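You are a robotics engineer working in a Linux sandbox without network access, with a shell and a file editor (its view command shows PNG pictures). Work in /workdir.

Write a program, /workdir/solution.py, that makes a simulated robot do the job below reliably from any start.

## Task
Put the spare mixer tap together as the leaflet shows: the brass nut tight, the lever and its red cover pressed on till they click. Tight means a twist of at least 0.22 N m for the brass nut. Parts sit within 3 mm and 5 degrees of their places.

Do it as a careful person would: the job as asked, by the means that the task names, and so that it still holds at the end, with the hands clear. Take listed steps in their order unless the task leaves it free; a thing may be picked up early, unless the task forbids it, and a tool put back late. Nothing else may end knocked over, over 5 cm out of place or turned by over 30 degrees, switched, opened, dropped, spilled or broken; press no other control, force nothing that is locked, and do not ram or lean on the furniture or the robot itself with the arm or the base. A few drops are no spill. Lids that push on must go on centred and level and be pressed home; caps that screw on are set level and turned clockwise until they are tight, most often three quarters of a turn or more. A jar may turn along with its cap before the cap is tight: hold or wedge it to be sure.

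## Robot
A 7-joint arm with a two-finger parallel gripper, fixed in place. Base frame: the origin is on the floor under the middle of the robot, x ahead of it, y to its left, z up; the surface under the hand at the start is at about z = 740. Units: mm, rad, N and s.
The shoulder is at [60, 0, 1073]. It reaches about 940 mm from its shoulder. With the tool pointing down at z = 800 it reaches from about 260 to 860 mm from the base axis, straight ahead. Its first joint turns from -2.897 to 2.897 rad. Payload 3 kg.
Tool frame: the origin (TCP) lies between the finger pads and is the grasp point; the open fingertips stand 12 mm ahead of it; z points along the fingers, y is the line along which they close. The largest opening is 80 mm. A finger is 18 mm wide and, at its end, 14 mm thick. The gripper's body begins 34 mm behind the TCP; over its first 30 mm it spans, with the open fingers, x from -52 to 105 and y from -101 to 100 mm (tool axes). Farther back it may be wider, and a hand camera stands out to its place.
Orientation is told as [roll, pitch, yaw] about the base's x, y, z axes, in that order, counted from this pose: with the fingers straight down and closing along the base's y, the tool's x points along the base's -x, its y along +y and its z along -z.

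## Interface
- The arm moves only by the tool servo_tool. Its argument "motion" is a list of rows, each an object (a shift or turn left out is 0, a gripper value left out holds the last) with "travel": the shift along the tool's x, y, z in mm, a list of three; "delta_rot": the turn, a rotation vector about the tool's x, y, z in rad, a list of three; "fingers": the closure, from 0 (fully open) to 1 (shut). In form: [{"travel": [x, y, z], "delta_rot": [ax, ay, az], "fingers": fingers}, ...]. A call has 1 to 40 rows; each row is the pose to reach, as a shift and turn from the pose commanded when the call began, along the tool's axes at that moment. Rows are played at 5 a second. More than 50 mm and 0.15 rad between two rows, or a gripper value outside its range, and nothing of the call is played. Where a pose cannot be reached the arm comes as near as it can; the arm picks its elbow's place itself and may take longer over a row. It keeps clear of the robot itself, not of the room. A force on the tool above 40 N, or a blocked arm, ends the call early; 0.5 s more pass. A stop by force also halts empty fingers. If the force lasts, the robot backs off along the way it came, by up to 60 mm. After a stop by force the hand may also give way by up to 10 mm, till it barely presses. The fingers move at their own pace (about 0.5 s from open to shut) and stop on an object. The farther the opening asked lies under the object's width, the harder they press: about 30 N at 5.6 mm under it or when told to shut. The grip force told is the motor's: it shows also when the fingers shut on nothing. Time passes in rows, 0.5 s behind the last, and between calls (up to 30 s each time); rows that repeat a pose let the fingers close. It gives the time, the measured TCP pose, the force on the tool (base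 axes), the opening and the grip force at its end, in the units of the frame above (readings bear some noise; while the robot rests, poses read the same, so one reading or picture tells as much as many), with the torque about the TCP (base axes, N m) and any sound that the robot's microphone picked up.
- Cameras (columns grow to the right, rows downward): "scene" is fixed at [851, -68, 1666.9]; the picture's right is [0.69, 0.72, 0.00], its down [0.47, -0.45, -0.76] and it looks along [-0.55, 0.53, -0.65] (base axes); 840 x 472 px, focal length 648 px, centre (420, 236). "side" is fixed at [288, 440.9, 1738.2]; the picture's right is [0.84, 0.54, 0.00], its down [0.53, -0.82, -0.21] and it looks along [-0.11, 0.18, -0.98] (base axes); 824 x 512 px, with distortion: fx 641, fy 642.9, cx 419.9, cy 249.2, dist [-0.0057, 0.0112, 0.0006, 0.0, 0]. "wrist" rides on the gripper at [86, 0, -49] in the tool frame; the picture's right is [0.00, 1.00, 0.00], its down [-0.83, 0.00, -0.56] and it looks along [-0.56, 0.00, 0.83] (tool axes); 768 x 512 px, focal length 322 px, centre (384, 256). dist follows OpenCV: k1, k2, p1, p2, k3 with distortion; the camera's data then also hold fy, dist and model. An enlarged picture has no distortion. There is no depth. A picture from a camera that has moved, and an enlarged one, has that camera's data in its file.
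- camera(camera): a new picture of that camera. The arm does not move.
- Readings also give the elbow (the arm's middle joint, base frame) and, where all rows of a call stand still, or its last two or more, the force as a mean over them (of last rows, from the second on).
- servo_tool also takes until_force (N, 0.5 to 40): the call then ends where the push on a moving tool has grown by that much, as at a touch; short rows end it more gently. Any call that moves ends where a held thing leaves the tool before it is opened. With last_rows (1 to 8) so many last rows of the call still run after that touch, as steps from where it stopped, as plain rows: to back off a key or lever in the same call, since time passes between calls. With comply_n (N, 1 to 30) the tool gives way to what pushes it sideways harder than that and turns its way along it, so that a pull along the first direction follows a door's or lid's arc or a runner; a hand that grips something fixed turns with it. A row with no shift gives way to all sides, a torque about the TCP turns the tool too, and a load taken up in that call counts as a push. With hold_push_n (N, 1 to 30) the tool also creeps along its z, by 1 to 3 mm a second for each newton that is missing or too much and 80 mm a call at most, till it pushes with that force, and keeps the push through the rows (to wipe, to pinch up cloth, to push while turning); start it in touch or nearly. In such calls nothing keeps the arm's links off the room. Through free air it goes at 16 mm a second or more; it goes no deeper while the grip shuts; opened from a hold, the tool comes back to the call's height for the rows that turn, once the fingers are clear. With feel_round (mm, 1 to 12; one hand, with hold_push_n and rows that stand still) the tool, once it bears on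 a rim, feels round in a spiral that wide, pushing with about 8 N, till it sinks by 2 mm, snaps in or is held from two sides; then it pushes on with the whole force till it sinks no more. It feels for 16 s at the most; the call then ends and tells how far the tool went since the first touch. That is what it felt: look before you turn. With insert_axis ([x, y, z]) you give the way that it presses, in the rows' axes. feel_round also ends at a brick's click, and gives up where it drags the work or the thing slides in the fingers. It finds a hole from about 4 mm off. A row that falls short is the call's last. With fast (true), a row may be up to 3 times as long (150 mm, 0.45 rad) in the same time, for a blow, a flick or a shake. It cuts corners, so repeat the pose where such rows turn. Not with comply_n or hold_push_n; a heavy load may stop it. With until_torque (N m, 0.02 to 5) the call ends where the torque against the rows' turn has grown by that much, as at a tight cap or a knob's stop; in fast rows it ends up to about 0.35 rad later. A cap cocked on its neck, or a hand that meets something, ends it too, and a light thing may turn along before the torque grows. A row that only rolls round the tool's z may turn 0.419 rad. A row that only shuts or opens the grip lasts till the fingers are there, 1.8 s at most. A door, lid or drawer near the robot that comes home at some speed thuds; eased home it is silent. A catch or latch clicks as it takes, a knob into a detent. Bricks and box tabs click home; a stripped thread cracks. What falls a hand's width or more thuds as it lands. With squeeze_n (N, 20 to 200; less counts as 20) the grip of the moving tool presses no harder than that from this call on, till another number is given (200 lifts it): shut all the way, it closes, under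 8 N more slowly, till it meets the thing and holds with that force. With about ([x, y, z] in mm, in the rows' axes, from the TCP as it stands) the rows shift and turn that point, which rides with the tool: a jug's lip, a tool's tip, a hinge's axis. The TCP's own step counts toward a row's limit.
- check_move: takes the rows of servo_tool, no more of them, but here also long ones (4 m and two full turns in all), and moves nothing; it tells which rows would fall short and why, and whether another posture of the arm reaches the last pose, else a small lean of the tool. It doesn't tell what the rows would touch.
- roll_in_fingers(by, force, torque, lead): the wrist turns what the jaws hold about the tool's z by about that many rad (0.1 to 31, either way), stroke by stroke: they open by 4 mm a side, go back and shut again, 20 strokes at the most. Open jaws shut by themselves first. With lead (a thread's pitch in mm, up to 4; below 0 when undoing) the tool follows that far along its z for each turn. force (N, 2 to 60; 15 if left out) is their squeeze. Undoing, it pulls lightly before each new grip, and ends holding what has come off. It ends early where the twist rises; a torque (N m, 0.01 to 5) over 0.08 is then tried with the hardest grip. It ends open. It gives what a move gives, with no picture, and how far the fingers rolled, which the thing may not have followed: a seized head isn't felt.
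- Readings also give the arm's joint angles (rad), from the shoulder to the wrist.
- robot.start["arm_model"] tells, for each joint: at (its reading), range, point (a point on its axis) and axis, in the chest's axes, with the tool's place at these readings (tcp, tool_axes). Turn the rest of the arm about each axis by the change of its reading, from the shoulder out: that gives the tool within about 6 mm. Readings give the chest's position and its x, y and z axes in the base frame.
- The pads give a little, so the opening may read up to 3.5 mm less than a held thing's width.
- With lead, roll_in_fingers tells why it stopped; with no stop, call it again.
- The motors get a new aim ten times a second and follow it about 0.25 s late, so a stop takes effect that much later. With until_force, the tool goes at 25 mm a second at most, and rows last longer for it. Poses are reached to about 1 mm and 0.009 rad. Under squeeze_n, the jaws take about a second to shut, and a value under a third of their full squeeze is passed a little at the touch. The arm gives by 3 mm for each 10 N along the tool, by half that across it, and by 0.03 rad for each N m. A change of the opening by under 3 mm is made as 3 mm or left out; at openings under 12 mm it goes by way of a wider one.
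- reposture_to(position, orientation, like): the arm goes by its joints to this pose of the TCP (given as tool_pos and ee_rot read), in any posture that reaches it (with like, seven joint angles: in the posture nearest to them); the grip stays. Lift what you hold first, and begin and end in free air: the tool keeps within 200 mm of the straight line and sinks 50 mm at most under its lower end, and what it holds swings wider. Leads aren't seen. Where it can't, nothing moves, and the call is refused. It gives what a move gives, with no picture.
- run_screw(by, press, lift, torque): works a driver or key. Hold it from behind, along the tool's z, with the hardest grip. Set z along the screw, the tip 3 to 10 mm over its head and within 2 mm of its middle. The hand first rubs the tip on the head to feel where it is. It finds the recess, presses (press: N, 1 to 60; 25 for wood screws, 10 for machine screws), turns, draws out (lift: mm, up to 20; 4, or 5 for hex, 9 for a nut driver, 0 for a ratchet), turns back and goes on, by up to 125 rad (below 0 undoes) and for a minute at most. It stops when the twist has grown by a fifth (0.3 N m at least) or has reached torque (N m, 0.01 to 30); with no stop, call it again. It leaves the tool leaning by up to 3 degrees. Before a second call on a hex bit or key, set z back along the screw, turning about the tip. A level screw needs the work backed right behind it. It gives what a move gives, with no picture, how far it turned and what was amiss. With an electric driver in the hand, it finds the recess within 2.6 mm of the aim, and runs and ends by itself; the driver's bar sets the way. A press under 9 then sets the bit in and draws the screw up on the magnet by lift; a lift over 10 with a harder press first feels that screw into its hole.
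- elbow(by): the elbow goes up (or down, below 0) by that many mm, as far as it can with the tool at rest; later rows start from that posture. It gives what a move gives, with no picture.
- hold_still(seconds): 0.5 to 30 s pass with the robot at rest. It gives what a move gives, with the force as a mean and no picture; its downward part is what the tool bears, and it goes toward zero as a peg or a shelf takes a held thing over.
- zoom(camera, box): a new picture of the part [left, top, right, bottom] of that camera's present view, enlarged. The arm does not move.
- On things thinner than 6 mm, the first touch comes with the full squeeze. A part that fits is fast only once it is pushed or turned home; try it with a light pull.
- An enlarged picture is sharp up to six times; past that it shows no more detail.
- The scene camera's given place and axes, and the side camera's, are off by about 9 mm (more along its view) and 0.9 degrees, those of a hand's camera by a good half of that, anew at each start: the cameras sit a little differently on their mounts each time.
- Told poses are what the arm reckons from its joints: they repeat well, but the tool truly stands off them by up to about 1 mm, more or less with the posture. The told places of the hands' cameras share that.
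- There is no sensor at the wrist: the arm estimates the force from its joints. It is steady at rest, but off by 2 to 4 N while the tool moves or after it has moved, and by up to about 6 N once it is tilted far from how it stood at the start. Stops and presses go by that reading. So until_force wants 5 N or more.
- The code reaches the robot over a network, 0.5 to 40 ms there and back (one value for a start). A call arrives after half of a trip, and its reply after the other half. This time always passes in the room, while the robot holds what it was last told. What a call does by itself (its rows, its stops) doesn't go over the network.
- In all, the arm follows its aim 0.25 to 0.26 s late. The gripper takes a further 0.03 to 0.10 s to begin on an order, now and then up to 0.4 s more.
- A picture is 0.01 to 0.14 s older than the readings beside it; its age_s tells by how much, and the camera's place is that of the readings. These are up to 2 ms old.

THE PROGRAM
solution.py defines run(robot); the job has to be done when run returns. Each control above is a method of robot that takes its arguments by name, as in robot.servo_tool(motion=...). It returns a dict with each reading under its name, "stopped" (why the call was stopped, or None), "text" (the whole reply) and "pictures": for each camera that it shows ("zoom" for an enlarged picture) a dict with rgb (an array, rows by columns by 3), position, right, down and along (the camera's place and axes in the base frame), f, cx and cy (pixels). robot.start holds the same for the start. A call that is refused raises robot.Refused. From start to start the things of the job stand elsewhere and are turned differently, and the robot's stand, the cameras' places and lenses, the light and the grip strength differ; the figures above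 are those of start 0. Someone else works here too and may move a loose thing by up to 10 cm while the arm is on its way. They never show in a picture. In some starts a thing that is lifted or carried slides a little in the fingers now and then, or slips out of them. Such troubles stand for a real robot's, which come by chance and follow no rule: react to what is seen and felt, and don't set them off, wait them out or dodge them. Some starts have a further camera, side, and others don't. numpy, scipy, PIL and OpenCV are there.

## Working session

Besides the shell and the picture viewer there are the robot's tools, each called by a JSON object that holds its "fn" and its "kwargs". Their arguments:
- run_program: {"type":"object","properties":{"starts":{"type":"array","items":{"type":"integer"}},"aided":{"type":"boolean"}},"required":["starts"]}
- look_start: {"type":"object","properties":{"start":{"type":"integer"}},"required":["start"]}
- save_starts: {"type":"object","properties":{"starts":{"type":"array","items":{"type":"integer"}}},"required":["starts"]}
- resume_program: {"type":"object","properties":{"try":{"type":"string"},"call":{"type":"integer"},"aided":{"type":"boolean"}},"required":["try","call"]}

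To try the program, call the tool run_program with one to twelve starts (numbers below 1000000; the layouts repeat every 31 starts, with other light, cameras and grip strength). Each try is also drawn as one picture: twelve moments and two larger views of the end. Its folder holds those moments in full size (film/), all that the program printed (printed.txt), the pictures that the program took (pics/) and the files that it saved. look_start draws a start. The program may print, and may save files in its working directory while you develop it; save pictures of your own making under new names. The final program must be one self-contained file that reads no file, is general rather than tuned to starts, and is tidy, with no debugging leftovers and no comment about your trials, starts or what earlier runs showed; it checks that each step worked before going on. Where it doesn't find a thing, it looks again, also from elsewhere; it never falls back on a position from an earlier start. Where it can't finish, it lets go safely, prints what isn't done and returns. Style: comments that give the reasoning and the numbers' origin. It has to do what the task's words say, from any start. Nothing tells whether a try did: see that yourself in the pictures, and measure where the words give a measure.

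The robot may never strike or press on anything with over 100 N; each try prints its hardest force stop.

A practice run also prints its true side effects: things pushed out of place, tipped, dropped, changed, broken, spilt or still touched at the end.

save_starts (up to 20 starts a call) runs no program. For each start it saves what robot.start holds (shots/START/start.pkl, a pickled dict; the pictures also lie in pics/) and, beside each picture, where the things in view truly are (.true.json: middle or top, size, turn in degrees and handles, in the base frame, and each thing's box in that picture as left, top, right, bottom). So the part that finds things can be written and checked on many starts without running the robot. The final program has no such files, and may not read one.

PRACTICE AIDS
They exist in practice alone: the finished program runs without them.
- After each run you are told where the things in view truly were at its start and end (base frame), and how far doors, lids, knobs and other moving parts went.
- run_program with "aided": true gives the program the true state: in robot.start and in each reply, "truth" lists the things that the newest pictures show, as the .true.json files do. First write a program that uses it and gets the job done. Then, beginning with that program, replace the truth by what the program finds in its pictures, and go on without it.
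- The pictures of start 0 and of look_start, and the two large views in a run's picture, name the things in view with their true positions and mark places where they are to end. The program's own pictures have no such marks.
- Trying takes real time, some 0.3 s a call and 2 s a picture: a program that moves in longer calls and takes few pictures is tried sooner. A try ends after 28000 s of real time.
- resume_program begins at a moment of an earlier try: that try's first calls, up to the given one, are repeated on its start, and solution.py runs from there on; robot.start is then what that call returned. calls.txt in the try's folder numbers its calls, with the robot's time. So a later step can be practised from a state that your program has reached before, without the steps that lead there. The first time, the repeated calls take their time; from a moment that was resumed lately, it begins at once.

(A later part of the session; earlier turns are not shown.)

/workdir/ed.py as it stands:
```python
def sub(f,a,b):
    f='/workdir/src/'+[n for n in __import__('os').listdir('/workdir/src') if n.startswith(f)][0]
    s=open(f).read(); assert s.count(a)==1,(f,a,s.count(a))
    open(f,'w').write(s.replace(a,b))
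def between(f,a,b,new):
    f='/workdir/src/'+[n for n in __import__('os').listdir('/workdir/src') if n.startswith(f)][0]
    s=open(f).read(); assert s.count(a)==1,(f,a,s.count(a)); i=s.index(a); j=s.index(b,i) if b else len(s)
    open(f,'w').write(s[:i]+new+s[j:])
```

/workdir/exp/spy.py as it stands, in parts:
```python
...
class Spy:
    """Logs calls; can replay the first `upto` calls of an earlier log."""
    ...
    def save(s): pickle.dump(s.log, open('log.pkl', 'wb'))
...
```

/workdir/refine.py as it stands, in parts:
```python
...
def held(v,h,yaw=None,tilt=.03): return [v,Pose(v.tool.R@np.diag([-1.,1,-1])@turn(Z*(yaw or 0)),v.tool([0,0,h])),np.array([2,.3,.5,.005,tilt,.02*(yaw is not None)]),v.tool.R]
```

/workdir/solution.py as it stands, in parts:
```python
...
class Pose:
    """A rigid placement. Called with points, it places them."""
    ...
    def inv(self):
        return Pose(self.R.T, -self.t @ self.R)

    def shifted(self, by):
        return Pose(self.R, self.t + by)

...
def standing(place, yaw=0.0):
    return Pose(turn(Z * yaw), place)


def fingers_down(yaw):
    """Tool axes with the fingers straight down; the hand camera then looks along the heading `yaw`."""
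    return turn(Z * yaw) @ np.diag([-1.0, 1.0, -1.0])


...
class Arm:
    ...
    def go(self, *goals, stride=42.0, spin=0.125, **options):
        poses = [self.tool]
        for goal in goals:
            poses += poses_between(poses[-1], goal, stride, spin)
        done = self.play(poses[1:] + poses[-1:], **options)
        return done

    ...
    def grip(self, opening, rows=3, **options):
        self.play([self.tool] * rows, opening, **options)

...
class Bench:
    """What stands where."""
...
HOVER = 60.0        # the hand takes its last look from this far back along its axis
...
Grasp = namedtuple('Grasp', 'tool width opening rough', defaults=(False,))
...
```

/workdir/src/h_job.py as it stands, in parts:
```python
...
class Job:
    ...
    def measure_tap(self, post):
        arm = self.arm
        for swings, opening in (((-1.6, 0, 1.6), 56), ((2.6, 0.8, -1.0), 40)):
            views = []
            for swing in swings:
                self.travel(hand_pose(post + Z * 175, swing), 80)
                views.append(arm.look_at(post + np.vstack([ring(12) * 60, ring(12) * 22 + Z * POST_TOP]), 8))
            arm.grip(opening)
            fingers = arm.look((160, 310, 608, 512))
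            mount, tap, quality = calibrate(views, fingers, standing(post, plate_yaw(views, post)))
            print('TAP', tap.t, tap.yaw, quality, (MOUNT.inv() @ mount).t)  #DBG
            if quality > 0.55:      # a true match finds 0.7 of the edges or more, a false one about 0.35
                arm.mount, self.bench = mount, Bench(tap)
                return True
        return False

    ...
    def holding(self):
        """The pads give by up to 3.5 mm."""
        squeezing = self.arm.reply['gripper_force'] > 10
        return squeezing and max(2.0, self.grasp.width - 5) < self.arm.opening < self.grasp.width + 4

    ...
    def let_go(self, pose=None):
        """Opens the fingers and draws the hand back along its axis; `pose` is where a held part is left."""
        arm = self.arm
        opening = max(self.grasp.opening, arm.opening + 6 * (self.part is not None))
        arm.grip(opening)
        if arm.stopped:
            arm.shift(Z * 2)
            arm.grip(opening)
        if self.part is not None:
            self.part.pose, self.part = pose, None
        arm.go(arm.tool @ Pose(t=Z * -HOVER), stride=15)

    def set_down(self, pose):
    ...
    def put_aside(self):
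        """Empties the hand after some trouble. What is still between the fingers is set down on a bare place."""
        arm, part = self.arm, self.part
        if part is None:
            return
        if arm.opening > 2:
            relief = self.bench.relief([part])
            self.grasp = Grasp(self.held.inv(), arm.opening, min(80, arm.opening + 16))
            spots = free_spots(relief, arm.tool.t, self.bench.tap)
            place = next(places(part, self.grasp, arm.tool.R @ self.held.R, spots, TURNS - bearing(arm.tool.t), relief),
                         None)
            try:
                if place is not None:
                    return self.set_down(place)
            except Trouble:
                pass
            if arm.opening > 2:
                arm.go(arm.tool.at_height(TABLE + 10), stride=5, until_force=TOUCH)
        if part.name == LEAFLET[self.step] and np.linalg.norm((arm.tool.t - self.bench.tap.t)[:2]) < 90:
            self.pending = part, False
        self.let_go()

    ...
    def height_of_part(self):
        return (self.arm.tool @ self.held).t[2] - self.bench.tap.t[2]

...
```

```bash
cd /workdir && cat src/e_arm.py
```

```text
# --------------------------------------------------------------------------------------------------- arm

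SHOULDER = np.array([60.0, 0.0, 1073.0])
MAST = np.array([-164.0, 170.0, 0.0])       # the camera mast on the robot's own stand, measured with the hand camera
LEFTMOST = 2.06                             # the bearing at which the forearm comes up against the mast


def bearing(place):
    return heading(place - SHOULDER)


def swing_of(pose):
    """The hand's turn against the arm's plane. Joint 7 allows -2.08 to 3.65 rad of it."""
    upright = turn_onto(pose.axis, -Z) @ pose.R
    return wrap(heading(-upright[:, 0]) - bearing(pose.t) - 0.785) + 0.785


def hand_pose(place, swing=0.0, lean=(0, 0, 0)):
    return Pose(turn(lean) @ fingers_down(bearing(place) + swing), place)


def wrist_of(pose):
    """The wrist joint's place, the way that the arm points, the tool's lean that way and the forearm's dip.

    By the arm model the wrist lies 207 behind the TCP and 88 off the tool's axis. The two links are 326.6 and
    392.8 long, and the forearm's end dips 0.21 rad more than the line from elbow to wrist.
    """
    flange = pose.t - 207 * pose.axis
    out = level(bearing(flange))
    lean = np.arctan2(pose.axis @ out, -pose.axis[2])
    wrist = flange - 88 * (np.cos(lean) * out + np.sin(lean) * Z)
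    span = np.linalg.norm(wrist - SHOULDER)
    bend = np.arccos(min(1.0, (span ** 2 + 392.8 ** 2 - 326.6 ** 2) / (2 * span * 392.8)))
    return wrist, out, lean, bend - np.arcsin((wrist - SHOULDER)[2] / span) + 0.21


def reachable(pose):
    """Whether the arm takes this pose with its elbow up.

    It is straight at a span of 719. Joint 6 lets the tool point 0.58 rad above the forearm.
    """
    wrist, out, lean, dip = wrist_of(pose)
    span = np.linalg.norm(wrist - SHOULDER)
    if not 270 < span < 716 or abs(pose.axis @ np.cross(Z, out)) > span / 1100 or heading(out) > LEFTMOST:
        return False
    return dip + lean - np.pi / 2 < 0.45 and -1.8 < swing_of(pose) < 3.35


def poses_between(start, goal, stride, spin):
    """Rows from one pose to another that speed up and slow down gently and keep joint 7 within its range.

    Long ways bend round the robot.
    """
    leans = [turn_of(turn_onto(-Z, p.axis)) for p in (start, goal)]
    yaw, arc = bearing(start.t) + swing_of(start), wrap(bearing(goal.t) - bearing(start.t))
    yaw_change = arc + swing_of(goal) - swing_of(start)
    arc *= np.linalg.norm(goal.t - start.t) > 150
    first, last = start.t - SHOULDER, turn(Z * -arc) @ (goal.t - SHOULDER)
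    length = np.hypot(np.linalg.norm(last - first), arc * max(np.linalg.norm(p[:2]) for p in (first, last)))
    rows = max(length / stride, (abs(yaw_change) + np.linalg.norm(leans[1] - leans[0])) / spin)
    speeds = np.ones(int(np.ceil(rows + 1e-6)))
    if rows > 2:
        speeds = np.r_[0.4, speeds[1:], 0.6, 0.25]
    return [Pose(turn(leans[0] + s * (leans[1] - leans[0])) @ fingers_down(yaw + s * yaw_change),
                 SHOULDER + turn(Z * s * arc) @ (first + s * (last - first))) for s in np.cumsum(speeds) / speeds.sum()]


class Arm:
    """The robot's calls, in terms of poses in the base frame."""

    def __init__(self, robot):
        self.robot = robot
        self.mount = MOUNT
        self.bench = None
        self.clicked = False
        self.note(robot.start)

    def note(self, reply):
        self.reply = reply
        self.tool = Pose(Rotation.from_euler('xyz', reply['ee_rot']).as_matrix() @ fingers_down(0), reply['tool_pos'])
        self.opening = reply['gripper_width']
        self.force = np.array(reply['wrist_force'])
        self.stopped = reply['stopped']
        self.clicked |= any(word in str(reply.get('heard')) for word in ('click', 'snap'))

    def play(self, poses, opening=None, **options):
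        """Moves through the poses. True if nothing stopped the move."""
        grip = {} if opening is None else {'fingers': float(np.clip(1 - opening / 80, 0, 1))}
        while poses:
            steps = [self.tool.inv() @ p for p in poses[:40]]
            count = next((k for k, s in enumerate(steps) if np.linalg.norm(turn_of(s.R)) > 2.9), len(steps))
            rows = [dict(travel=s.t.tolist(), delta_rot=turn_of(s.R).tolist(), **grip) for s in steps[:count]]
            self.note(self.robot.servo_tool(motion=rows, **options))
            if self.stopped or np.linalg.norm(poses[count - 1].t - self.tool.t) > 12:
                return False
            poses = poses[count:]
        return True

    def go(self, *goals, stride=42.0, spin=0.125, **options):
        poses = [self.tool]
        for goal in goals:
            poses += poses_between(poses[-1], goal, stride, spin)
        done = self.play(poses[1:] + poses[-1:], **options)
        print('      miss', self.tool.t - goal.t, turn_of(self.tool.R @ goal.R.T) * 1000)  #DBG
        return done

    def shift(self, by, **options):
        return self.go(self.tool.shifted(np.array(by, float)), **options)

    def settle(self, goal, within=0.4, **options):
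        """A move ends up to a millimetre off; a few small moves take that out."""
        for _ in range(4):
            if np.linalg.norm(goal.t - self.tool.t) < within and angle_between(goal.axis, self.tool.axis) < 0.008:
                return
            if not self.go(goal, stride=10, **options):
                return

    def raise_elbow(self, always=False):
        """The elbow drifts sideways from move to move, till the arm would meet itself. This sets it upright."""
        flange = self.tool.t - 207 * self.tool.axis
        if always or abs((self.reply['elbow'] - SHOULDER) @ level(bearing(flange) + np.pi / 2)) > 50:
            self.note(self.robot.elbow(by=400))

    def leave_mast(self):
        """A forearm that is behind the mast can't swing past it. The hand goes round it on the shoulder's side.

        The hand is 107 wide from its axis and the mast 22; a height of 1210 clears the shoulder.
        """
        elbow = np.array(self.reply['elbow'])
        if bearing(self.tool.t) > 1.5 and np.cross(level(heading(self.tool.t - elbow)), MAST - elbow)[2] < 70:
            self.go(hand_pose(MAST - X * 165 + Z * 1180))
            self.play([Pose(self.tool.R, MAST + level(angle) * 165 + Z * 1210) for angle in np.arange(3.2, 6.3, 0.2)])
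            self.go(hand_pose(SHOULDER * X + level(1.2) * 450 + Z * 1120))

    def unwind(self):
        """Turns joint 7 back to the middle of its range."""
        by = self.reply['joint angles'][6] + 0.785
        angles = np.linspace(0, by, int(abs(by) / 0.13) + 2)[1:]
        self.play([Pose(turn(Z * angle) @ self.tool.R, self.tool.t) for angle in np.r_[angles, by]])

    def wind(self, steps):
        """Turns the hand clockwise in steps of 0.055 rad. Gives the torque against it after each, in N m."""
        start, torques = self.tool, []
        for step in range(1, steps + 1):
            self.play([Pose(turn(Z * -0.055 * step) @ start.R, start.t)])
            torques.append(self.reply['wrist_torque'][2])
        return torques

    def grip(self, opening, rows=3, **options):
        self.play([self.tool] * rows, opening, **options)

    def picture(self, box):
        """The box (left, top, right, bottom) of the hand camera's view, enlarged."""
        reply = self.robot.zoom(camera='wrist', box=[int(round(b)) for b in box])
        return dict(reply['pictures']['zoom'], tool=self.tool)

    def look(self, box):
        return View(self.picture(box), self.bench, self.mount, self.opening)

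    def look_at(self, points, margin):
        """An enlarged view that holds the points with a margin in mm round them."""
        lens = self.robot.start['pictures']['wrist']
        size = np.array(lens['rgb'].shape[1::-1])
        q = (self.tool @ self.mount).inv()(points).reshape(-1, 3)
        depth = np.maximum(q[:, 2:], 30)
        low = np.clip(size / 2 + lens['f'] * ((q[:, :2] - margin) / depth).min(0), 0, size)
        high = np.clip(size / 2 + lens['f'] * ((q[:, :2] + margin) / depth).max(0), 0, size)
        half = size / 2 * np.clip(((high - low) / size).max(), 1 / 6, 1)       # sharp up to six times
        middle = np.clip((low + high) / 2, half, size - half)
        return self.look(np.r_[middle - half, middle + half])
```

```bash
cd /workdir && python - <<'E'
import sys; sys.path.insert(0,'/workdir')
from ed import *
sub('h',"""        arm = self.arm
        opening = max(self.grasp.opening, arm.opening + 6 * (self.part is not None))
        arm.grip(opening)
""","""        arm, back = self.arm, self.arm.tool @ Pose(t=Z * -HOVER)
        opening = max(self.grasp.opening, arm.opening + 6 * (self.part is not None))
        if arm.opening <= 2:        # fingers that have shut on nothing may stand in a bore, and would wedge there
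            arm.go(back, stride=15)
        arm.grip(opening)
""")
sub('h',"""            self.part.pose, self.part = pose, None
        arm.go(arm.tool @ Pose(t=Z * -HOVER), stride=15)
""","""            self.part.pose, self.part = pose, None
        arm.go(back, stride=15)
""")
sub('h',"""        if arm.opening > 2:
            relief = self.bench.relief([part])
            self.grasp = Grasp(self.held.inv()""","""        # On its way down the tap the part can't fall off, and the fingers may have shut on the tap instead.
        off_axis = np.linalg.norm(((arm.tool @ self.held).t - self.bench.tap.t)[:2])
        if arm.opening > 2 and (off_axis > 6 or self.height_of_part() > part.recipe.over):
            relief = self.bench.relief([part])
            self.grasp = Grasp(self.held.inv()""")
E
sed -n '/def let_go/,/# Mounting/p' src/h_job.py
cat src/[a-h]_*.py exp/spy.py > solution.py; cat >> solution.py <<'E'
def run(robot):
    print(robot.start['text'])
    job=Job(Spy(robot)); job.bench=Bench(standing(np.array([180.17,668.01,740.35]),0)); job.step=2
    def hold():
        job.part=job.bench.parts[2]; job.grasp=Grasp(Pose(fingers_down(0),Z*12.8),56.2,72.2); job.held=job.grasp.tool.inv()
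    start=job.arm.tool
    hold(); job.put_aside(); print(job.pending)
    job.arm.go(start.shifted(Z*-15),stride=8,until_force=8); job.arm.grip(0,squeeze_n=60)
    hold(); print(job.holding()); job.put_aside(); print(job.pending)
E
```

```text
    def let_go(self, pose=None):
        """Opens the fingers and draws the hand back along its axis; `pose` is where a held part is left."""
        arm, back = self.arm, self.arm.tool @ Pose(t=Z * -HOVER)
        opening = max(self.grasp.opening, arm.opening + 6 * (self.part is not None))
        if arm.opening <= 2:        # fingers that have shut on nothing may stand in a bore, and would wedge there
            arm.go(back, stride=15)
        arm.grip(opening)
        if arm.stopped:
            arm.shift(Z * 2)
            arm.grip(opening)
        if self.part is not None:
            self.part.pose, self.part = pose, None
        arm.go(back, stride=15)

    def set_down(self, pose):
        part, tool = self.part, pose @ self.held.inv()
        self.travel(tool.shifted(Z * 25))
        # The bench is hard and a stop comes 0.25 s late. So the part lands slowly, and the fingertips stay clear.
        spare = min(3.0, tool(finger_points(self.grasp.opening))[:, 2].min() - TABLE - 1.1)
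        if self.approach(tool.shifted(Z * 3), stride=3) < 1.5 and not self.arm.stopped:
            self.approach(tool.shifted(Z * -spare), stride=1.2)
        pose = self.arm.tool @ self.held
        self.arm.shift(Z * 1.5)         # takes the touch's force off, so that the fingertips don't scrape as they open
        # Unless it stands, or is the spout laid on its side, it may roll or topple and has to be looked for again.
        lies_still = part.name == 'spout' and abs(pose.tilt - np.pi / 2) < 0.25
        self.let_go(part.settled(pose) if part.tipped(pose) < 0.35 else pose if lies_still else None)

    def put_aside(self):
        """Empties the hand after some trouble. What is still between the fingers is set down on a bare place."""
        arm, part = self.arm, self.part
        if part is None:
            return
        # On its way down the tap the part can't fall off, and the fingers may have shut on the tap instead.
        off_axis = np.linalg.norm(((arm.tool @ self.held).t - self.bench.tap.t)[:2])
        if arm.opening > 2 and (off_axis > 6 or self.height_of_part() > part.recipe.over):
            relief = self.bench.relief([part])
            self.grasp = Grasp(self.held.inv(), arm.opening, min(80, arm.opening + 16))
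            spots = free_spots(relief, arm.tool.t, self.bench.tap)
            place = next(places(part, self.grasp, arm.tool.R @ self.held.R, spots, TURNS - bearing(arm.tool.t), relief),
                         None)
            try:
                if place is not None:
                    return self.set_down(place)
            except Trouble:
                pass
            if arm.opening > 2:
                arm.go(arm.tool.at_height(TABLE + 10), stride=5, until_force=TOUCH)
        if part.name == LEAFLET[self.step] and np.linalg.norm((arm.tool.t - self.bench.tap.t)[:2]) < 90:
            self.pending = part, False
        self.let_go()

    # Mounting
```

{"fn": "resume_program", "kwargs": {"try": "044_start274", "call": 87}}

```text
start 274: the program ran to its end; ended at 190 s after 7 calls; force stops 0; side effects: none; picture: runs/049_start274/film.png
truly, at the start (base frame, mm): base seal middle [-8.0, 637.0, 762.0], turned -6.0 degrees; plinth ring middle [289.0, 664.0, 747.0], turned 162.0 degrees; slip ring middle [1.0, 727.0, 762.0], turned -6.0 degrees; swivel spout middle [-90.0, 719.0, 797.0], turned -96.0 degrees; slip ring middle [10.0, 816.0, 762.0], turned -6.0 degrees; tap cartridge middle [286.0, 741.0, 774.0], turned -46.0 degrees; dome cover middle [228.0, 541.0, 758.0], turned 75.0 degrees; brass nut middle [184.0, 786.0, 748.0], turned 91.0 degrees; spare tap lever middle [407.0, 746.0, 758.0], turned -112.0 degrees; screw cover middle [491.0, 489.0, 746.0], turned 8.0 degrees; tap parts board middle [-44.0, 731.0, 766.0], turned -6.0 degrees; rail knob middle [-195.0, 628.0, 752.0], turned 0.0 degrees
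truly, at the end (base frame, mm): base seal middle [180.0, 669.0, 754.0], turned -114.0 degrees; plinth ring middle [180.0, 668.0, 764.0], turned -171.0 degrees; slip ring middle [180.0, 668.0, 773.0], turned -91.0 degrees; swivel spout middle [-90.0, 719.0, 797.0], turned -96.0 degrees; slip ring middle [10.0, 816.0, 762.0], turned -6.0 degrees; tap cartridge middle [286.0, 741.0, 774.0], turned -46.0 degrees; dome cover middle [228.0, 541.0, 758.0], turned 75.0 degrees; brass nut middle [184.0, 786.0, 748.0], turned 91.0 degrees; spare tap lever middle [407.0, 746.0, 758.0], turned -112.0 degrees; screw cover middle [491.0, 489.0, 746.0], turned 8.0 degrees; tap parts board middle [-44.0, 731.0, 766.0], turned -6.0 degrees; tap leaflet middle [180.0, 987.0, 873.0], turned 0.0 degrees; rail knob middle [-195.0, 628.0, 752.0], turned 0.0 degrees; cutlery pot middle [-225.0, 723.0, 787.0], turned 0.0 degrees
clock: 176.7
tool_pos: [180.3, 668.5, 860.4]
ee_rot: [0.0, -0.002, 1.387]
wrist_force: [0.0, -1.8, -1.0]
wrist_torque: [0.3, -0.15, -0.01]
gripper_width: 0.0
gripper_force: 19.0
joint angles: [1.531, 0.658, -0.157, 1.686, 0.134, 0.808, -0.075]
elbow: [83.0, 256.9, 1273.1]
joints allow a turn about the tool's z of: [2.443, -4.014]
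chest position: [-0.1, 0.1, 1073.0]
chest axes: [[1.0, 0.0, 0.0], [0.0, 1.0, 0.0], [0.0, 0.0, 1.0]]
  [1] t178.8 8  [180.1 668.1 921.1] [0.0 -0.002 1.387] F[0.4 -1.7 -1.5] T[0.25 -0.11 0.02] w0.0/18.0 
      miss [-0.18 -0.28  0.7 ] [0. 0. 0.]
  [2] t180.4 3  [180.1 668.1 921.0] [0.0 -0.002 1.387] F[0.3 -1.7 -1.5] T[0.25 -0.1 0.01] w72.0/0.1 
  [3] t181.3 2  [180.2 667.8 920.0] [0.0 -0.002 1.387] F[0.5 -1.3 -1.3] T[0.16 -0.04 0.0] w72.0/0.2 
      miss [-0.08 -0.58 -0.4 ] [0. 0. 0.]
(<<run_path>.Part object at 0x7ff9df45e5d0>, False)
  [4] t185.2 13 until_force=8 [180.1 669.1 845.5] [0.0 -0.002 1.387] F[3.5 -2.8 -0.6] T[0.22 0.44 0.14] w72.0/0.2 
      miss [-0.2  0.6  0.1] [0. 0. 0.]
  [5] t186.5 3 squeeze_n=60 [180.1 669.1 845.5] [0.0 -0.002 1.387] F[3.6 -2.8 -0.4] T[0.24 0.46 0.16] w41.0/24.0 
False
  [6] t187.8 3  [180.1 669.1 845.5] [0.0 -0.002 1.387] F[3.4 -2.8 -0.4] T[0.23 0.39 0.12] w71.9/0.0 
  [7] t189.9 8  [180.2 668.9 905.7] [0.0 -0.002 1.387] F[1.1 -1.9 -1.8] T[0.32 0.1 0.1] w71.9/0.1 
      miss [ 0.12 -0.08  0.2 ] [0. 0. 0.]
(<<run_path>.Part object at 0x7ff9df45e5d0>, False)
```

```bash
cd /workdir && python - <<'E'
import sys; sys.path.insert(0,'/workdir')
from ed import *
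sub('h',"# On its way down the tap the part can't fall off, and the fingers may have shut on the tap instead.",
"# A part that is already on its way down the tap is let go there: the fingers may have shut on the tap itself.")
E
python mkfinal.py && rm -rf bak/src_o && cp -r src bak/src_o && cp solution.py bak/final_c.py && diff bak/final_b.py solution.py; awk 'length>120' solution.py | wc -l; grep -n "DBG\|Spy\|open(\|pickle\|VERBOSE" solution.py
```

```text
arg unused eye edges 232
arg unused up edges 232
2145 lines
1008c1008
<             if found and max(f[0] for f in found) > 0.7 + score / 2:
---
>             if found and max(f[0] for f in found) > 0.85 + score / 2:
1067,1069c1067,1069
<         if self.shape.size[2] < 6:
<             tilts = [turn(0.3 * way) for way in ring(8)] if upset else [np.eye(3)]
<             return [(R, height) for R in tilts for height in ((0,) if upset else (0, BOARD_TOP, RAIL_TOP))]
---
>         if self.shape.size[2] < 6:      # a flat ring is the same on both faces; it may lean, or stand on its edge
>             ways = ((0.3, 0), (np.pi / 2, 0)) if upset else ((0, 0), (0, BOARD_TOP), (0, RAIL_TOP))
>             return [(turn(X * roll), height) for roll, height in ways]
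1158c1158
<         turnable = not part.round or (upset and part.shape.size[2] > 6)
---
>         turnable = upset or not part.round
1190c1190
<             rolls = part.round and abs(R[2, 2]) < 0.5
---
>             rolls = part.round and abs(R[2, 2]) < 0.99
1840c1840
<         arm = self.arm
---
>         arm, back = self.arm, self.arm.tool @ Pose(t=Z * -HOVER)
1841a1842,1843
>         if arm.opening <= 2:        # fingers that have shut on nothing may stand in a bore, and would wedge there
>             arm.go(back, stride=15)
1848c1850
<         arm.go(arm.tool @ Pose(t=Z * -HOVER), stride=15)
---
>         arm.go(back, stride=15)
1868c1870,1872
<         if arm.opening > 2:
---
>         # A part that is already on its way down the tap is let go there: the fingers may have shut on the tap itself.
>         off_axis = np.linalg.norm(((arm.tool @ self.held).t - self.bench.tap.t)[:2])
>         if arm.opening > 2 and (off_axis > 6 or self.height_of_part() > part.recipe.over):
0
```

{"fn": "run_program", "kwargs": {"starts": [275,276,277,278,279,280,281,282,283,284]}}

```text
start 275: the program ran to its end; ended at 603 s after 300 calls; force stops 0; side effects: none; picture: runs/050_start275/film.png
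truly, at the start (base frame, mm): base seal middle [393.0, 432.0, 762.0], turned -44.0 degrees; plinth ring middle [504.0, 244.0, 747.0], turned -160.0 degrees; slip ring middle [456.0, 497.0, 762.0], turned -44.0 degrees; swivel spout middle [494.0, 265.0, 771.0], turned 132.0 degrees; slip ring middle [519.0, 561.0, 762.0], turned -44.0 degrees; tap cartridge middle [772.0, 301.0, 774.0], turned -24.0 degrees; dome cover middle [621.0, 520.0, 758.0], turned -78.0 degrees; brass nut middle [599.0, 104.0, 748.0], turned -103.0 degrees; spare tap lever middle [837.0, 344.0, 758.0], turned 144.0 degrees; screw cover middle [637.0, 236.0, 746.0], turned -81.0 degrees; rail knob middle [228.0, 660.0, 752.0], turned -45.0 degrees; rail knob middle [271.0, 617.0, 752.0], turned -45.0 degrees; cutlery pot middle [317.0, 706.0, 787.0], turned -45.0 degrees; rack base middle [115.0, 837.0, 755.0], turned -45.0 degrees; tap parts board middle [424.0, 528.0, 766.0], turned -44.0 degrees
truly, at the end (base frame, mm): base seal middle [564.0, 380.0, 755.0], turned -64.0 degrees; plinth ring middle [565.0, 381.0, 764.0], turned 176.0 degrees; slip ring middle [564.0, 380.0, 774.0], turned -60.0 degrees; swivel spout middle [512.0, 433.0, 819.0], turned -45.0 degrees; slip ring middle [564.0, 381.0, 835.0], turned 143.0 degrees; tap cartridge middle [564.0, 380.0, 859.0], turned -10.0 degrees; dome cover middle [564.0, 380.0, 856.0], turned -85.0 degrees; brass nut middle [564.0, 380.0, 855.0], turned -99.0 degrees; spare tap lever middle [538.0, 407.0, 895.0], turned -45.0 degrees; screw cover middle [564.0, 380.0, 908.0], turned -67.0 degrees; tap parts board middle [424.0, 528.0, 766.0], turned -44.0 degrees; tap leaflet middle [809.0, 580.0, 873.0], turned -45.0 degrees
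The brass nut holds a twist of 0.78 N m.
The tap is put together: the brass nut is tight, and the lever and its cover have clicked.

start 276: the program ran to its end; ended at 642 s after 322 calls; force stops 0; side effects: none; picture: runs/050_start276/film.png
truly, at the start (base frame, mm): base seal middle [71.0, 524.0, 762.0], turned -33.0 degrees; plinth ring middle [471.0, 598.0, 747.0], turned -82.0 degrees; slip ring middle [120.0, 599.0, 762.0], turned -33.0 degrees; swivel spout middle [35.0, 635.0, 797.0], turned -123.0 degrees; slip ring middle [169.0, 674.0, 762.0], turned -33.0 degrees; tap cartridge middle [586.0, 608.0, 774.0], turned -139.0 degrees; dome cover middle [500.0, 716.0, 758.0], turned -50.0 degrees; brass nut middle [317.0, 744.0, 748.0], turned 43.0 degrees; spare tap lever middle [537.0, 497.0, 758.0], turned -162.0 degrees; screw cover middle [407.0, 649.0, 746.0], turned -39.0 degrees; rail knob middle [-155.0, 578.0, 752.0], turned 0.0 degrees; rail knob middle [-95.0, 578.0, 752.0], turned 0.0 degrees; cutlery pot middle [-125.0, 673.0, 787.0], turned 0.0 degrees
truly, at the end (base frame, mm): base seal middle [281.0, 618.0, 755.0], turned -137.0 degrees; plinth ring middle [280.0, 618.0, 764.0], turned -64.0 degrees; slip ring middle [280.0, 618.0, 774.0], turned -105.0 degrees; swivel spout middle [206.0, 618.0, 819.0], turned 0.0 degrees; slip ring middle [279.0, 618.0, 835.0], turned -43.0 degrees; tap cartridge middle [280.0, 618.0, 859.0], turned -121.0 degrees; dome cover middle [280.0, 618.0, 856.0], turned -40.0 degrees; brass nut middle [280.0, 618.0, 855.0], turned -12.0 degrees; spare tap lever middle [242.0, 617.0, 895.0], turned 1.0 degrees; screw cover middle [280.0, 618.0, 908.0], turned -30.0 degrees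; tap parts board middle [82.0, 624.0, 766.0], turned -33.0 degrees; tap leaflet middle [297.0, 923.0, 873.0], turned 1.0 degrees
The brass nut holds a twist of 0.41 N m.
The tap is put together: the brass nut is tight, and the lever and its cover have clicked.

start 277: the program ran to its end; ended at 702 s after 346 calls; force stops 1, the hardest at 40 N; side effects: none; picture: runs/050_start277/film.png
truly, at the start (base frame, mm): base seal middle [10.0, 535.0, 762.0], turned 9.0 degrees; plinth ring middle [471.0, 702.0, 747.0], turned 92.0 degrees; slip ring middle [-5.0, 624.0, 762.0], turned 9.0 degrees; swivel spout middle [-148.0, 461.0, 760.0], turned 120.0 degrees; slip ring middle [-19.0, 713.0, 762.0], turned 9.0 degrees; tap cartridge middle [288.0, 637.0, 774.0], turned 98.0 degrees; dome cover middle [383.0, 566.0, 758.0], turned 4.0 degrees; brass nut middle [457.0, 781.0, 748.0], turned 100.0 degrees; spare tap lever middle [228.0, 787.0, 758.0], turned 69.0 degrees; screw cover middle [226.0, 524.0, 746.0], turned 163.0 degrees; tap parts board middle [-49.0, 617.0, 766.0], turned 9.0 degrees; rail knob middle [-195.0, 628.0, 752.0], turned 0.0 degrees; rail knob middle [-255.0, 628.0, 752.0], turned 0.0 degrees
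truly, at the end (base frame, mm): base seal middle [180.0, 668.0, 755.0], turned -1.0 degrees; plinth ring middle [180.0, 668.0, 764.0], turned 112.0 degrees; slip ring middle [181.0, 668.0, 774.0], turned -8.0 degrees; swivel spout middle [106.0, 668.0, 819.0], turned 0.0 degrees; slip ring middle [180.0, 668.0, 835.0], turned -8.0 degrees; tap cartridge middle [181.0, 668.0, 859.0], turned 156.0 degrees; dome cover middle [180.0, 668.0, 856.0], turned 24.0 degrees; brass nut middle [180.0, 668.0, 855.0], turned -36.0 degrees; spare tap lever middle [143.0, 667.0, 895.0], turned 1.0 degrees; screw cover middle [181.0, 668.0, 908.0], turned 167.0 degrees; tap leaflet middle [217.0, 969.0, 873.0], turned 2.0 degrees; tap parts board middle [-49.0, 617.0, 766.0], turned 9.0 degrees
Trying again, as the hand met something on its way.
The brass nut holds a twist of 0.44 N m.
The tap is put together: the brass nut is tight, and the lever and its cover have clicked.

start 278: the program ran to its end; ended at 711 s after 342 calls; force stops 0; side effects: none; picture: runs/050_start278/film.png
truly, at the start (base frame, mm): base seal middle [472.0, 430.0, 762.0], turned -45.0 degrees; plinth ring middle [711.0, 225.0, 747.0], turned 155.0 degrees; slip ring middle [536.0, 494.0, 762.0], turned -45.0 degrees; swivel spout middle [431.0, 654.0, 760.0], turned 40.0 degrees; slip ring middle [600.0, 557.0, 762.0], turned -45.0 degrees; tap cartridge middle [758.0, 414.0, 774.0], turned 61.0 degrees; dome cover middle [816.0, 261.0, 758.0], turned 115.0 degrees; brass nut middle [624.0, 47.0, 748.0], turned 20.0 degrees; spare tap lever middle [431.0, 214.0, 758.0], turned 24.0 degrees; screw cover middle [576.0, 175.0, 746.0], turned -89.0 degrees
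truly, at the end (base frame, mm): base seal middle [599.0, 345.0, 754.0], turned -54.0 degrees; plinth ring middle [599.0, 346.0, 764.0], turned 164.0 degrees; slip ring middle [600.0, 345.0, 774.0], turned -57.0 degrees; swivel spout middle [555.0, 404.0, 820.0], turned -53.0 degrees; slip ring middle [600.0, 345.0, 835.0], turned -87.0 degrees; tap cartridge middle [600.0, 345.0, 859.0], turned 64.0 degrees; dome cover middle [599.0, 345.0, 855.0], turned 126.0 degrees; brass nut middle [600.0, 345.0, 855.0], turned 24.0 degrees; spare tap lever middle [576.0, 375.0, 895.0], turned -51.0 degrees; screw cover middle [600.0, 345.0, 908.0], turned -78.0 degrees; tap parts board middle [504.0, 525.0, 766.0], turned -45.0 degrees; tap leaflet middle [825.0, 570.0, 873.0], turned -45.0 degrees
The brass nut holds a twist of 0.38 N m.
The tap is put together: the brass nut is tight, and the lever and its cover have clicked.

start 279: the program ran to its end; ended at 660 s after 325 calls; force stops 0; side effects: none; picture: runs/050_start279/film.png
truly, at the start (base frame, mm): base seal middle [57.0, 570.0, 762.0], turned 3.0 degrees; plinth ring middle [447.0, 564.0, 747.0], turned 13.0 degrees; slip ring middle [52.0, 660.0, 762.0], turned 3.0 degrees; swivel spout middle [201.0, 659.0, 775.0], turned 82.0 degrees; slip ring middle [47.0, 750.0, 762.0], turned 3.0 degrees; tap cartridge middle [467.0, 688.0, 774.0], turned -149.0 degrees; dome cover middle [374.0, 662.0, 758.0], turned -22.0 degrees; brass nut middle [212.0, 482.0, 748.0], turned -83.0 degrees; spare tap lever middle [368.0, 798.0, 758.0], turned 177.0 degrees; screw cover middle [343.0, 595.0, 746.0], turned -159.0 degrees; tap parts board middle [7.0, 658.0, 766.0], turned 3.0 degrees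; rail knob middle [-145.0, 578.0, 752.0], turned 0.0 degrees; cutlery pot middle [-175.0, 673.0, 787.0], turned 0.0 degrees; rail knob middle [-205.0, 578.0, 752.0], turned 0.0 degrees
truly, at the end (base frame, mm): base seal middle [230.0, 618.0, 754.0], turned 0.0 degrees; plinth ring middle [230.0, 618.0, 764.0], turned 20.0 degrees; slip ring middle [231.0, 618.0, 774.0], turned -13.0 degrees; swivel spout middle [156.0, 618.0, 819.0], turned 0.0 degrees; slip ring middle [230.0, 618.0, 835.0], turned 3.0 degrees; tap cartridge middle [231.0, 618.0, 859.0], turned -135.0 degrees; dome cover middle [230.0, 618.0, 856.0], turned -15.0 degrees; brass nut middle [230.0, 618.0, 855.0], turned -110.0 degrees; spare tap lever middle [193.0, 617.0, 895.0], turned 1.0 degrees; screw cover middle [231.0, 618.0, 908.0], turned -113.0 degrees; tap parts board middle [7.0, 658.0, 766.0], turned 3.0 degrees; tap leaflet middle [230.0, 937.0, 873.0], turned 0.0 degrees
Trying again, as the plinth ring isn't where it was.
The brass nut holds a twist of 0.68 N m.
The tap is put together: the brass nut is tight, and the lever and its cover have clicked.

start 280: the program ran to its end; ended at 677 s after 330 calls; force stops 0; side effects: none; picture: runs/050_start280/film.png
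truly, at the start (base frame, mm): base seal middle [25.0, 580.0, 762.0], turned 5.0 degrees; plinth ring middle [135.0, 499.0, 747.0], turned -152.0 degrees; slip ring middle [17.0, 670.0, 762.0], turned 5.0 degrees; swivel spout middle [-140.0, 532.0, 760.0], turned 121.0 degrees; slip ring middle [9.0, 759.0, 762.0], turned 5.0 degrees; tap cartridge middle [433.0, 586.0, 774.0], turned 60.0 degrees; dome cover middle [276.0, 703.0, 758.0], turned 78.0 degrees; brass nut middle [158.0, 723.0, 748.0], turned -100.0 degrees; spare tap lever middle [405.0, 734.0, 758.0], turned -143.0 degrees; screw cover middle [230.0, 783.0, 746.0], turned 113.0 degrees
truly, at the end (base frame, mm): base seal middle [180.0, 618.0, 754.0], turned -18.0 degrees; plinth ring middle [180.0, 618.0, 764.0], turned -155.0 degrees; slip ring middle [180.0, 618.0, 774.0], turned -13.0 degrees; swivel spout middle [106.0, 618.0, 819.0], turned 0.0 degrees; slip ring middle [180.0, 618.0, 835.0], turned -13.0 degrees; tap cartridge middle [180.0, 618.0, 859.0], turned 79.0 degrees; dome cover middle [180.0, 618.0, 856.0], turned 82.0 degrees; brass nut middle [180.0, 618.0, 855.0], turned 72.0 degrees; spare tap lever middle [142.0, 617.0, 895.0], turned 1.0 degrees; screw cover middle [180.0, 618.0, 908.0], turned 111.0 degrees; tap parts board middle [-28.0, 666.0, 766.0], turned 5.0 degrees; tap leaflet middle [195.0, 934.0, 873.0], turned 0.0 degrees
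The brass nut holds a twist of 0.50 N m.
Trying again, as the red cover isn't where it was.
The tap is put together: the brass nut is tight, and the lever and its cover have clicked.

start 281: the program ran to its end; ended at 652 s after 325 calls; force stops 0; side effects: none; picture: runs/050_start281/film.png
truly, at the start (base frame, mm): base seal middle [39.0, 625.0, 762.0], turned 19.0 degrees; plinth ring middle [166.0, 794.0, 747.0], turned 112.0 degrees; slip ring middle [10.0, 710.0, 762.0], turned 19.0 degrees; swivel spout middle [-130.0, 570.0, 760.0], turned 125.0 degrees; slip ring middle [-18.0, 795.0, 762.0], turned 19.0 degrees; tap cartridge middle [336.0, 552.0, 774.0], turned 68.0 degrees; dome cover middle [435.0, 619.0, 758.0], turned 8.0 degrees; brass nut middle [153.0, 561.0, 748.0], turned -114.0 degrees; spare tap lever middle [427.0, 729.0, 758.0], turned -125.0 degrees; screw cover middle [322.0, 739.0, 746.0], turned 76.0 degrees; tap parts board middle [-33.0, 696.0, 766.0], turned 19.0 degrees; rail knob middle [-239.0, 618.0, 752.0], turned -9.0 degrees; rail knob middle [-261.0, 627.0, 752.0], turned -10.0 degrees; cutlery pot middle [-225.0, 723.0, 787.0], turned 0.0 degrees
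truly, at the end (base frame, mm): base seal middle [180.0, 669.0, 754.0], turned 0.0 degrees; plinth ring middle [180.0, 668.0, 764.0], turned 109.0 degrees; slip ring middle [181.0, 668.0, 774.0], turned 1.0 degrees; swivel spout middle [106.0, 668.0, 819.0], turned 0.0 degrees; slip ring middle [180.0, 668.0, 835.0], turned 16.0 degrees; tap cartridge middle [180.0, 668.0, 859.0], turned 88.0 degrees; dome cover middle [180.0, 668.0, 856.0], turned 28.0 degrees; brass nut middle [180.0, 668.0, 855.0], turned -133.0 degrees; spare tap lever middle [143.0, 667.0, 895.0], turned 1.0 degrees; screw cover middle [180.0, 668.0, 908.0], turned 86.0 degrees; tap parts board middle [-33.0, 696.0, 766.0], turned 19.0 degrees; tap leaflet middle [273.0, 978.0, 873.0], turned -2.0 degrees
The brass nut holds a twist of 0.45 N m.
The tap is put together: the brass nut is tight, and the lever and its cover have clicked.

start 282: the program ran to its end; ended at 538 s after 289 calls; force stops 0; side effects: none; picture: runs/050_start282/film.png
truly, at the start (base frame, mm): base seal middle [478.0, 79.0, 762.0], turned -102.0 degrees; plinth ring middle [659.0, -356.0, 747.0], turned 169.0 degrees; slip ring middle [566.0, 60.0, 762.0], turned -102.0 degrees; swivel spout middle [568.0, 152.0, 797.0], turned 168.0 degrees; slip ring middle [654.0, 42.0, 762.0], turned -102.0 degrees; tap cartridge middle [413.0, -131.0, 774.0], turned -37.0 degrees; dome cover middle [508.0, -83.0, 758.0], turned 38.0 degrees; brass nut middle [591.0, -271.0, 748.0], turned -61.0 degrees; spare tap lever middle [441.0, -343.0, 758.0], turned -101.0 degrees; screw cover middle [535.0, -207.0, 746.0], turned -78.0 degrees; tap parts board middle [575.0, 105.0, 766.0], turned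 -102.0 degrees; rail knob middle [578.0, 245.0, 752.0], turned -90.0 degrees
truly, at the end (base frame, mm): base seal middle [618.0, -130.0, 754.0], turned 138.0 degrees; plinth ring middle [618.0, -130.0, 764.0], turned -175.0 degrees; slip ring middle [618.0, -130.0, 835.0], turned -120.0 degrees; swivel spout middle [628.0, -57.0, 820.0], turned -98.0 degrees; slip ring middle [618.0, -130.0, 774.0], turned 127.0 degrees; tap cartridge middle [618.0, -130.0, 859.0], turned -27.0 degrees; dome cover middle [618.0, -130.0, 855.0], turned 34.0 degrees; brass nut middle [618.0, -130.0, 855.0], turned -49.0 degrees; spare tap lever middle [623.0, -92.0, 895.0], turned -98.0 degrees; screw cover middle [618.0, -130.0, 908.0], turned -90.0 degrees; tap leaflet middle [908.0, -137.0, 873.0], turned -85.0 degrees; tap parts board middle [575.0, 104.0, 766.0], turned -102.0 degrees
The brass nut holds a twist of 0.27 N m.
The brass nut holds a twist of 0.42 N m.
The tap is put together: the brass nut is tight, and the lever and its cover have clicked.

start 283: the program ran to its end; ended at 618 s after 311 calls; force stops 0; side effects: none; picture: runs/050_start283/film.png
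truly, at the start (base frame, mm): base seal middle [544.0, 182.0, 762.0], turned -78.0 degrees; plinth ring middle [834.0, -87.0, 747.0], turned -158.0 degrees; slip ring middle [632.0, 201.0, 762.0], turned -78.0 degrees; swivel spout middle [467.0, 160.0, 771.0], turned 98.0 degrees; slip ring middle [720.0, 220.0, 762.0], turned -78.0 degrees; tap cartridge middle [782.0, -188.0, 774.0], turned 177.0 degrees; dome cover middle [556.0, -71.0, 758.0], turned 58.0 degrees; brass nut middle [783.0, 21.0, 748.0], turned 63.0 degrees; spare tap lever middle [686.0, -209.0, 758.0], turned 60.0 degrees; screw cover middle [483.0, -172.0, 746.0], turned -74.0 degrees
truly, at the end (base frame, mm): base seal middle [668.0, 20.0, 754.0], turned -90.0 degrees; plinth ring middle [668.0, 21.0, 764.0], turned -165.0 degrees; slip ring middle [668.0, 20.0, 774.0], turned -99.0 degrees; swivel spout middle [668.0, 94.0, 819.0], turned -90.0 degrees; slip ring middle [668.0, 21.0, 835.0], turned -92.0 degrees; tap cartridge middle [668.0, 20.0, 859.0], turned -170.0 degrees; dome cover middle [668.0, 20.0, 856.0], turned 66.0 degrees; brass nut middle [668.0, 20.0, 855.0], turned -96.0 degrees; spare tap lever middle [668.0, 58.0, 895.0], turned -90.0 degrees; screw cover middle [668.0, 20.0, 908.0], turned -49.0 degrees; tap parts board middle [622.0, 245.0, 766.0], turned -78.0 degrees; tap leaflet middle [987.0, 20.0, 873.0], turned -90.0 degrees
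Trying again, as the cartridge slipped in the fingers.
The brass nut holds a twist of 0.45 N m.
The tap is put together: the brass nut is tight, and the lever and its cover have clicked.

start 284: the program ran to its end; ended at 594 s after 308 calls; force stops 0; side effects: none; picture: runs/050_start284/film.png
truly, at the start (base frame, mm): base seal middle [38.0, 566.0, 762.0], turned 6.0 degrees; plinth ring middle [431.0, 748.0, 747.0], turned 177.0 degrees; slip ring middle [28.0, 655.0, 762.0], turned 6.0 degrees; swivel spout middle [232.0, 473.0, 771.0], turned 171.0 degrees; slip ring middle [19.0, 745.0, 762.0], turned 6.0 degrees; tap cartridge middle [518.0, 614.0, 774.0], turned -94.0 degrees; dome cover middle [448.0, 587.0, 758.0], turned -81.0 degrees; brass nut middle [287.0, 784.0, 748.0], turned 81.0 degrees; spare tap lever middle [262.0, 704.0, 758.0], turned 11.0 degrees; screw cover middle [372.0, 705.0, 746.0], turned 15.0 degrees; rail knob middle [-205.0, 578.0, 752.0], turned 0.0 degrees; rail knob middle [-145.0, 578.0, 752.0], turned 0.0 degrees
truly, at the end (base frame, mm): base seal middle [229.0, 618.0, 754.0], turned -20.0 degrees; plinth ring middle [230.0, 618.0, 764.0], turned -169.0 degrees; slip ring middle [231.0, 618.0, 774.0], turned -10.0 degrees; swivel spout middle [156.0, 618.0, 819.0], turned 0.0 degrees; slip ring middle [230.0, 618.0, 835.0], turned -9.0 degrees; tap cartridge middle [230.0, 618.0, 859.0], turned -72.0 degrees; dome cover middle [229.0, 618.0, 856.0], turned -67.0 degrees; brass nut middle [230.0, 618.0, 855.0], turned 61.0 degrees; spare tap lever middle [192.0, 617.0, 895.0], turned 1.0 degrees; screw cover middle [230.0, 618.0, 908.0], turned 22.0 degrees; tap leaflet middle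 [230.0, 937.0, 873.0], turned 0.0 degrees; tap parts board middle [-16.0, 651.0, 766.0], turned 6.0 degrees
The brass nut holds a twist of 0.40 N m.
The tap is put together: the brass nut is tight, and the lever and its cover have clicked.
```

```bash
cd /workdir; python - <<'E'
from PIL import Image
ims=[Image.open(f'runs/050_start{s}/film.png') for s in (278,282)]
W,H=ims[0].size
o=Image.new('RGB',(W,2*410))
for k,i in enumerate(ims): o.paste(i.crop((0,H-410,W,H)),(0,410*k))
o.save('/tmp/a.png')
E
awk '{printf "%s:%s:%s ", $1,$2,substr($4,1,4)}' runs/050_start277/calls.txt | fold -w 220 | head -16; ls runs/050_start277/film; ls runs | grep -E "start(29|60|122|153|184|215|246)$"
```

```text
1:4.8:serv 2:4.8:zoom 3:7.0:serv 4:7.8:elbo 5:7.8:zoom 6:9.7:serv 7:9.8:zoom 8:12.1:serv 9:12.1:zoom 10:14.8:serv 11:14.9:zoom 12:17.0:serv 13:17.0:zoom 14:21.5:serv 15:21.5:zoom 16:25.3:serv 17:26.4:elbo 18:26.4:zoom 19
:30.1:serv 20:31.2:elbo 21:31.2:zoom 22:32.5:serv 23:32.5:zoom 24:66.2:serv 25:66.3:zoom 26:67.7:serv 27:70.6:serv 28:71.5:serv 29:72.4:serv 30:73.7:serv 31:75.6:serv 32:79.6:serv 33:79.6:zoom 34:80.6:serv 35:81.6:serv 3
6:82.5:serv 37:83.4:serv 38:84.3:serv 39:86.6:serv 40:87.5:serv 41:89.3:serv 42:91.2:serv 43:91.2:zoom 44:98.4:serv 45:98.4:zoom 46:100.4:serv 47:103.3:serv 48:104.2:serv 49:105.1:serv 50:106.0:serv 51:106.9:serv 52:108.
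3:serv 53:110.2:serv 54:113.5:serv 55:114.6:elbo 56:117.3:serv 57:119.0:serv 58:120.0:serv 59:121.3:serv 60:123.4:serv 61:129.6:serv 62:130.6:elbo 63:130.6:zoom 64:132.0:serv 65:134.9:serv 66:135.8:serv 67:136.7:serv 68:
137.6:serv 69:138.9:serv 70:140.9:serv 71:146.0:serv 72:146.0:zoom 73:147.3:serv 74:148.2:serv 75:149.1:serv 76:150.0:serv 77:150.9:serv 78:151.9:serv 79:154.4:serv 80:157.5:serv 81:158.8:serv 82:160.9:serv 83:161.0:zoom
 84:163.8:serv 85:163.8:zoom 86:165.1:serv 87:168.1:serv 88:169.0:serv 89:170.3:serv 90:172.2:serv 91:176.2:serv 92:176.2:zoom 93:177.4:serv 94:178.3:serv 95:179.2:serv 96:180.2:serv 97:181.1:serv 98:183.6:serv 99:186.3:
serv 100:187.6:serv 101:189.8:serv 102:189.8:zoom 103:196.6:serv 104:202.7:serv 105:202.7:zoom 106:204.7:serv 107:207.6:serv 108:208.6:serv 109:209.9:serv 110:211.8:serv 111:218.1:serv 112:220.9:serv 113:222.5:serv 114:2
23.4:serv 115:224.5:serv 116:226.6:serv 117:234.3:serv 118:235.6:elbo 119:235.6:zoom 120:236.9:serv 121:239.8:serv 122:240.8:serv 123:242.1:serv 124:244.0:serv 125:251.3:serv 126:253.9:serv 127:255.6:serv 128:256.5:serv 
129:257.8:serv 130:259.9:serv 131:265.6:serv 132:265.6:zoom 133:267.6:serv 134:270.5:serv 135:271.4:serv 136:272.7:serv 137:274.6:serv 138:279.8:serv 139:282.5:serv 140:284.7:serv 141:285.6:serv 142:287.0:serv 143:288.9:
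serv 144:296.5:serv 145:299.1:serv 146:299.1:zoom 147:300.5:serv 148:303.4:serv 149:304.3:serv 150:305.6:serv 151:307.5:serv 152:314.5:serv 153:316.0:serv 154:316.0:zoom 155:317.0:serv 156:317.9:serv 157:318.9:serv 158:3
19.8:serv 159:320.7:serv 160:321.6:serv 161:324.1:serv 162:329.1:serv 163:330.4:serv 164:332.5:serv 165:332.5:zoom 166:338.0:serv 167:338.0:zoom 168:339.4:serv 169:342.3:serv 170:343.2:serv 171:344.6:serv 172:346.5:serv 
173:351.2:serv 174:351.2:zoom 175:352.5:serv 176:353.4:serv 177:354.3:serv 178:355.3:serv 179:356.2:serv 180:357.1:serv 181:359.6:serv 182:361.7:serv 183:363.0:serv 184:364.9:serv 185:364.9:zoom 186:368.5:serv 187:368.6:
zoom 188:369.9:serv 189:372.8:serv 190:373.7:serv 191:374.6:serv 192:375.5:serv 193:376.9:serv 194:378.8:serv 195:382.9:serv 196:382.9:zoom 197:383.9:serv 198:384.9:serv 199:385.8:serv 200:386.7:serv 201:387.6:serv 202:3
90.1:serv 203:392.8:serv 204:394.1:serv 205:396.2:serv 206:396.2:zoom 207:404.8:serv 208:404.9:zoom 209:406.2:serv 210:409.1:serv 211:410.1:serv 212:411.0:serv 213:412.3:serv 214:414.2:serv 215:422.2:serv 216:424.9:serv 
217:426.8:serv 218:427.7:serv 219:429.0:serv 220:430.9:serv 221:435.3:serv 222:435.4:zoom 223:436.7:serv 224:439.6:serv 225:440.5:serv 226:441.8:serv 227:443.8:serv 228:448.7:serv 229:448.7:zoom 230:449.8:serv 231:452.1:
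serv 232:453.0:serv 233:453.9:serv 234:456.4:serv 235:457.8:serv 236:522.6:roll 237:524.0:serv 238:529.3:serv 239:530.3:elbo 240:531.2:serv 241:547.5:roll 242:548.9:serv 243:552.4:serv 244:553.3:serv 245:554.2:serv 246:5
00_0s.png
01_30s.png
02_80s.png
03_110s.png
04_146s.png
05_186s.png
06_221s.png
07_280s.png
08_351s.png
09_435s.png
10_583s.png
11_702s.png
037_start29
039_start60
```

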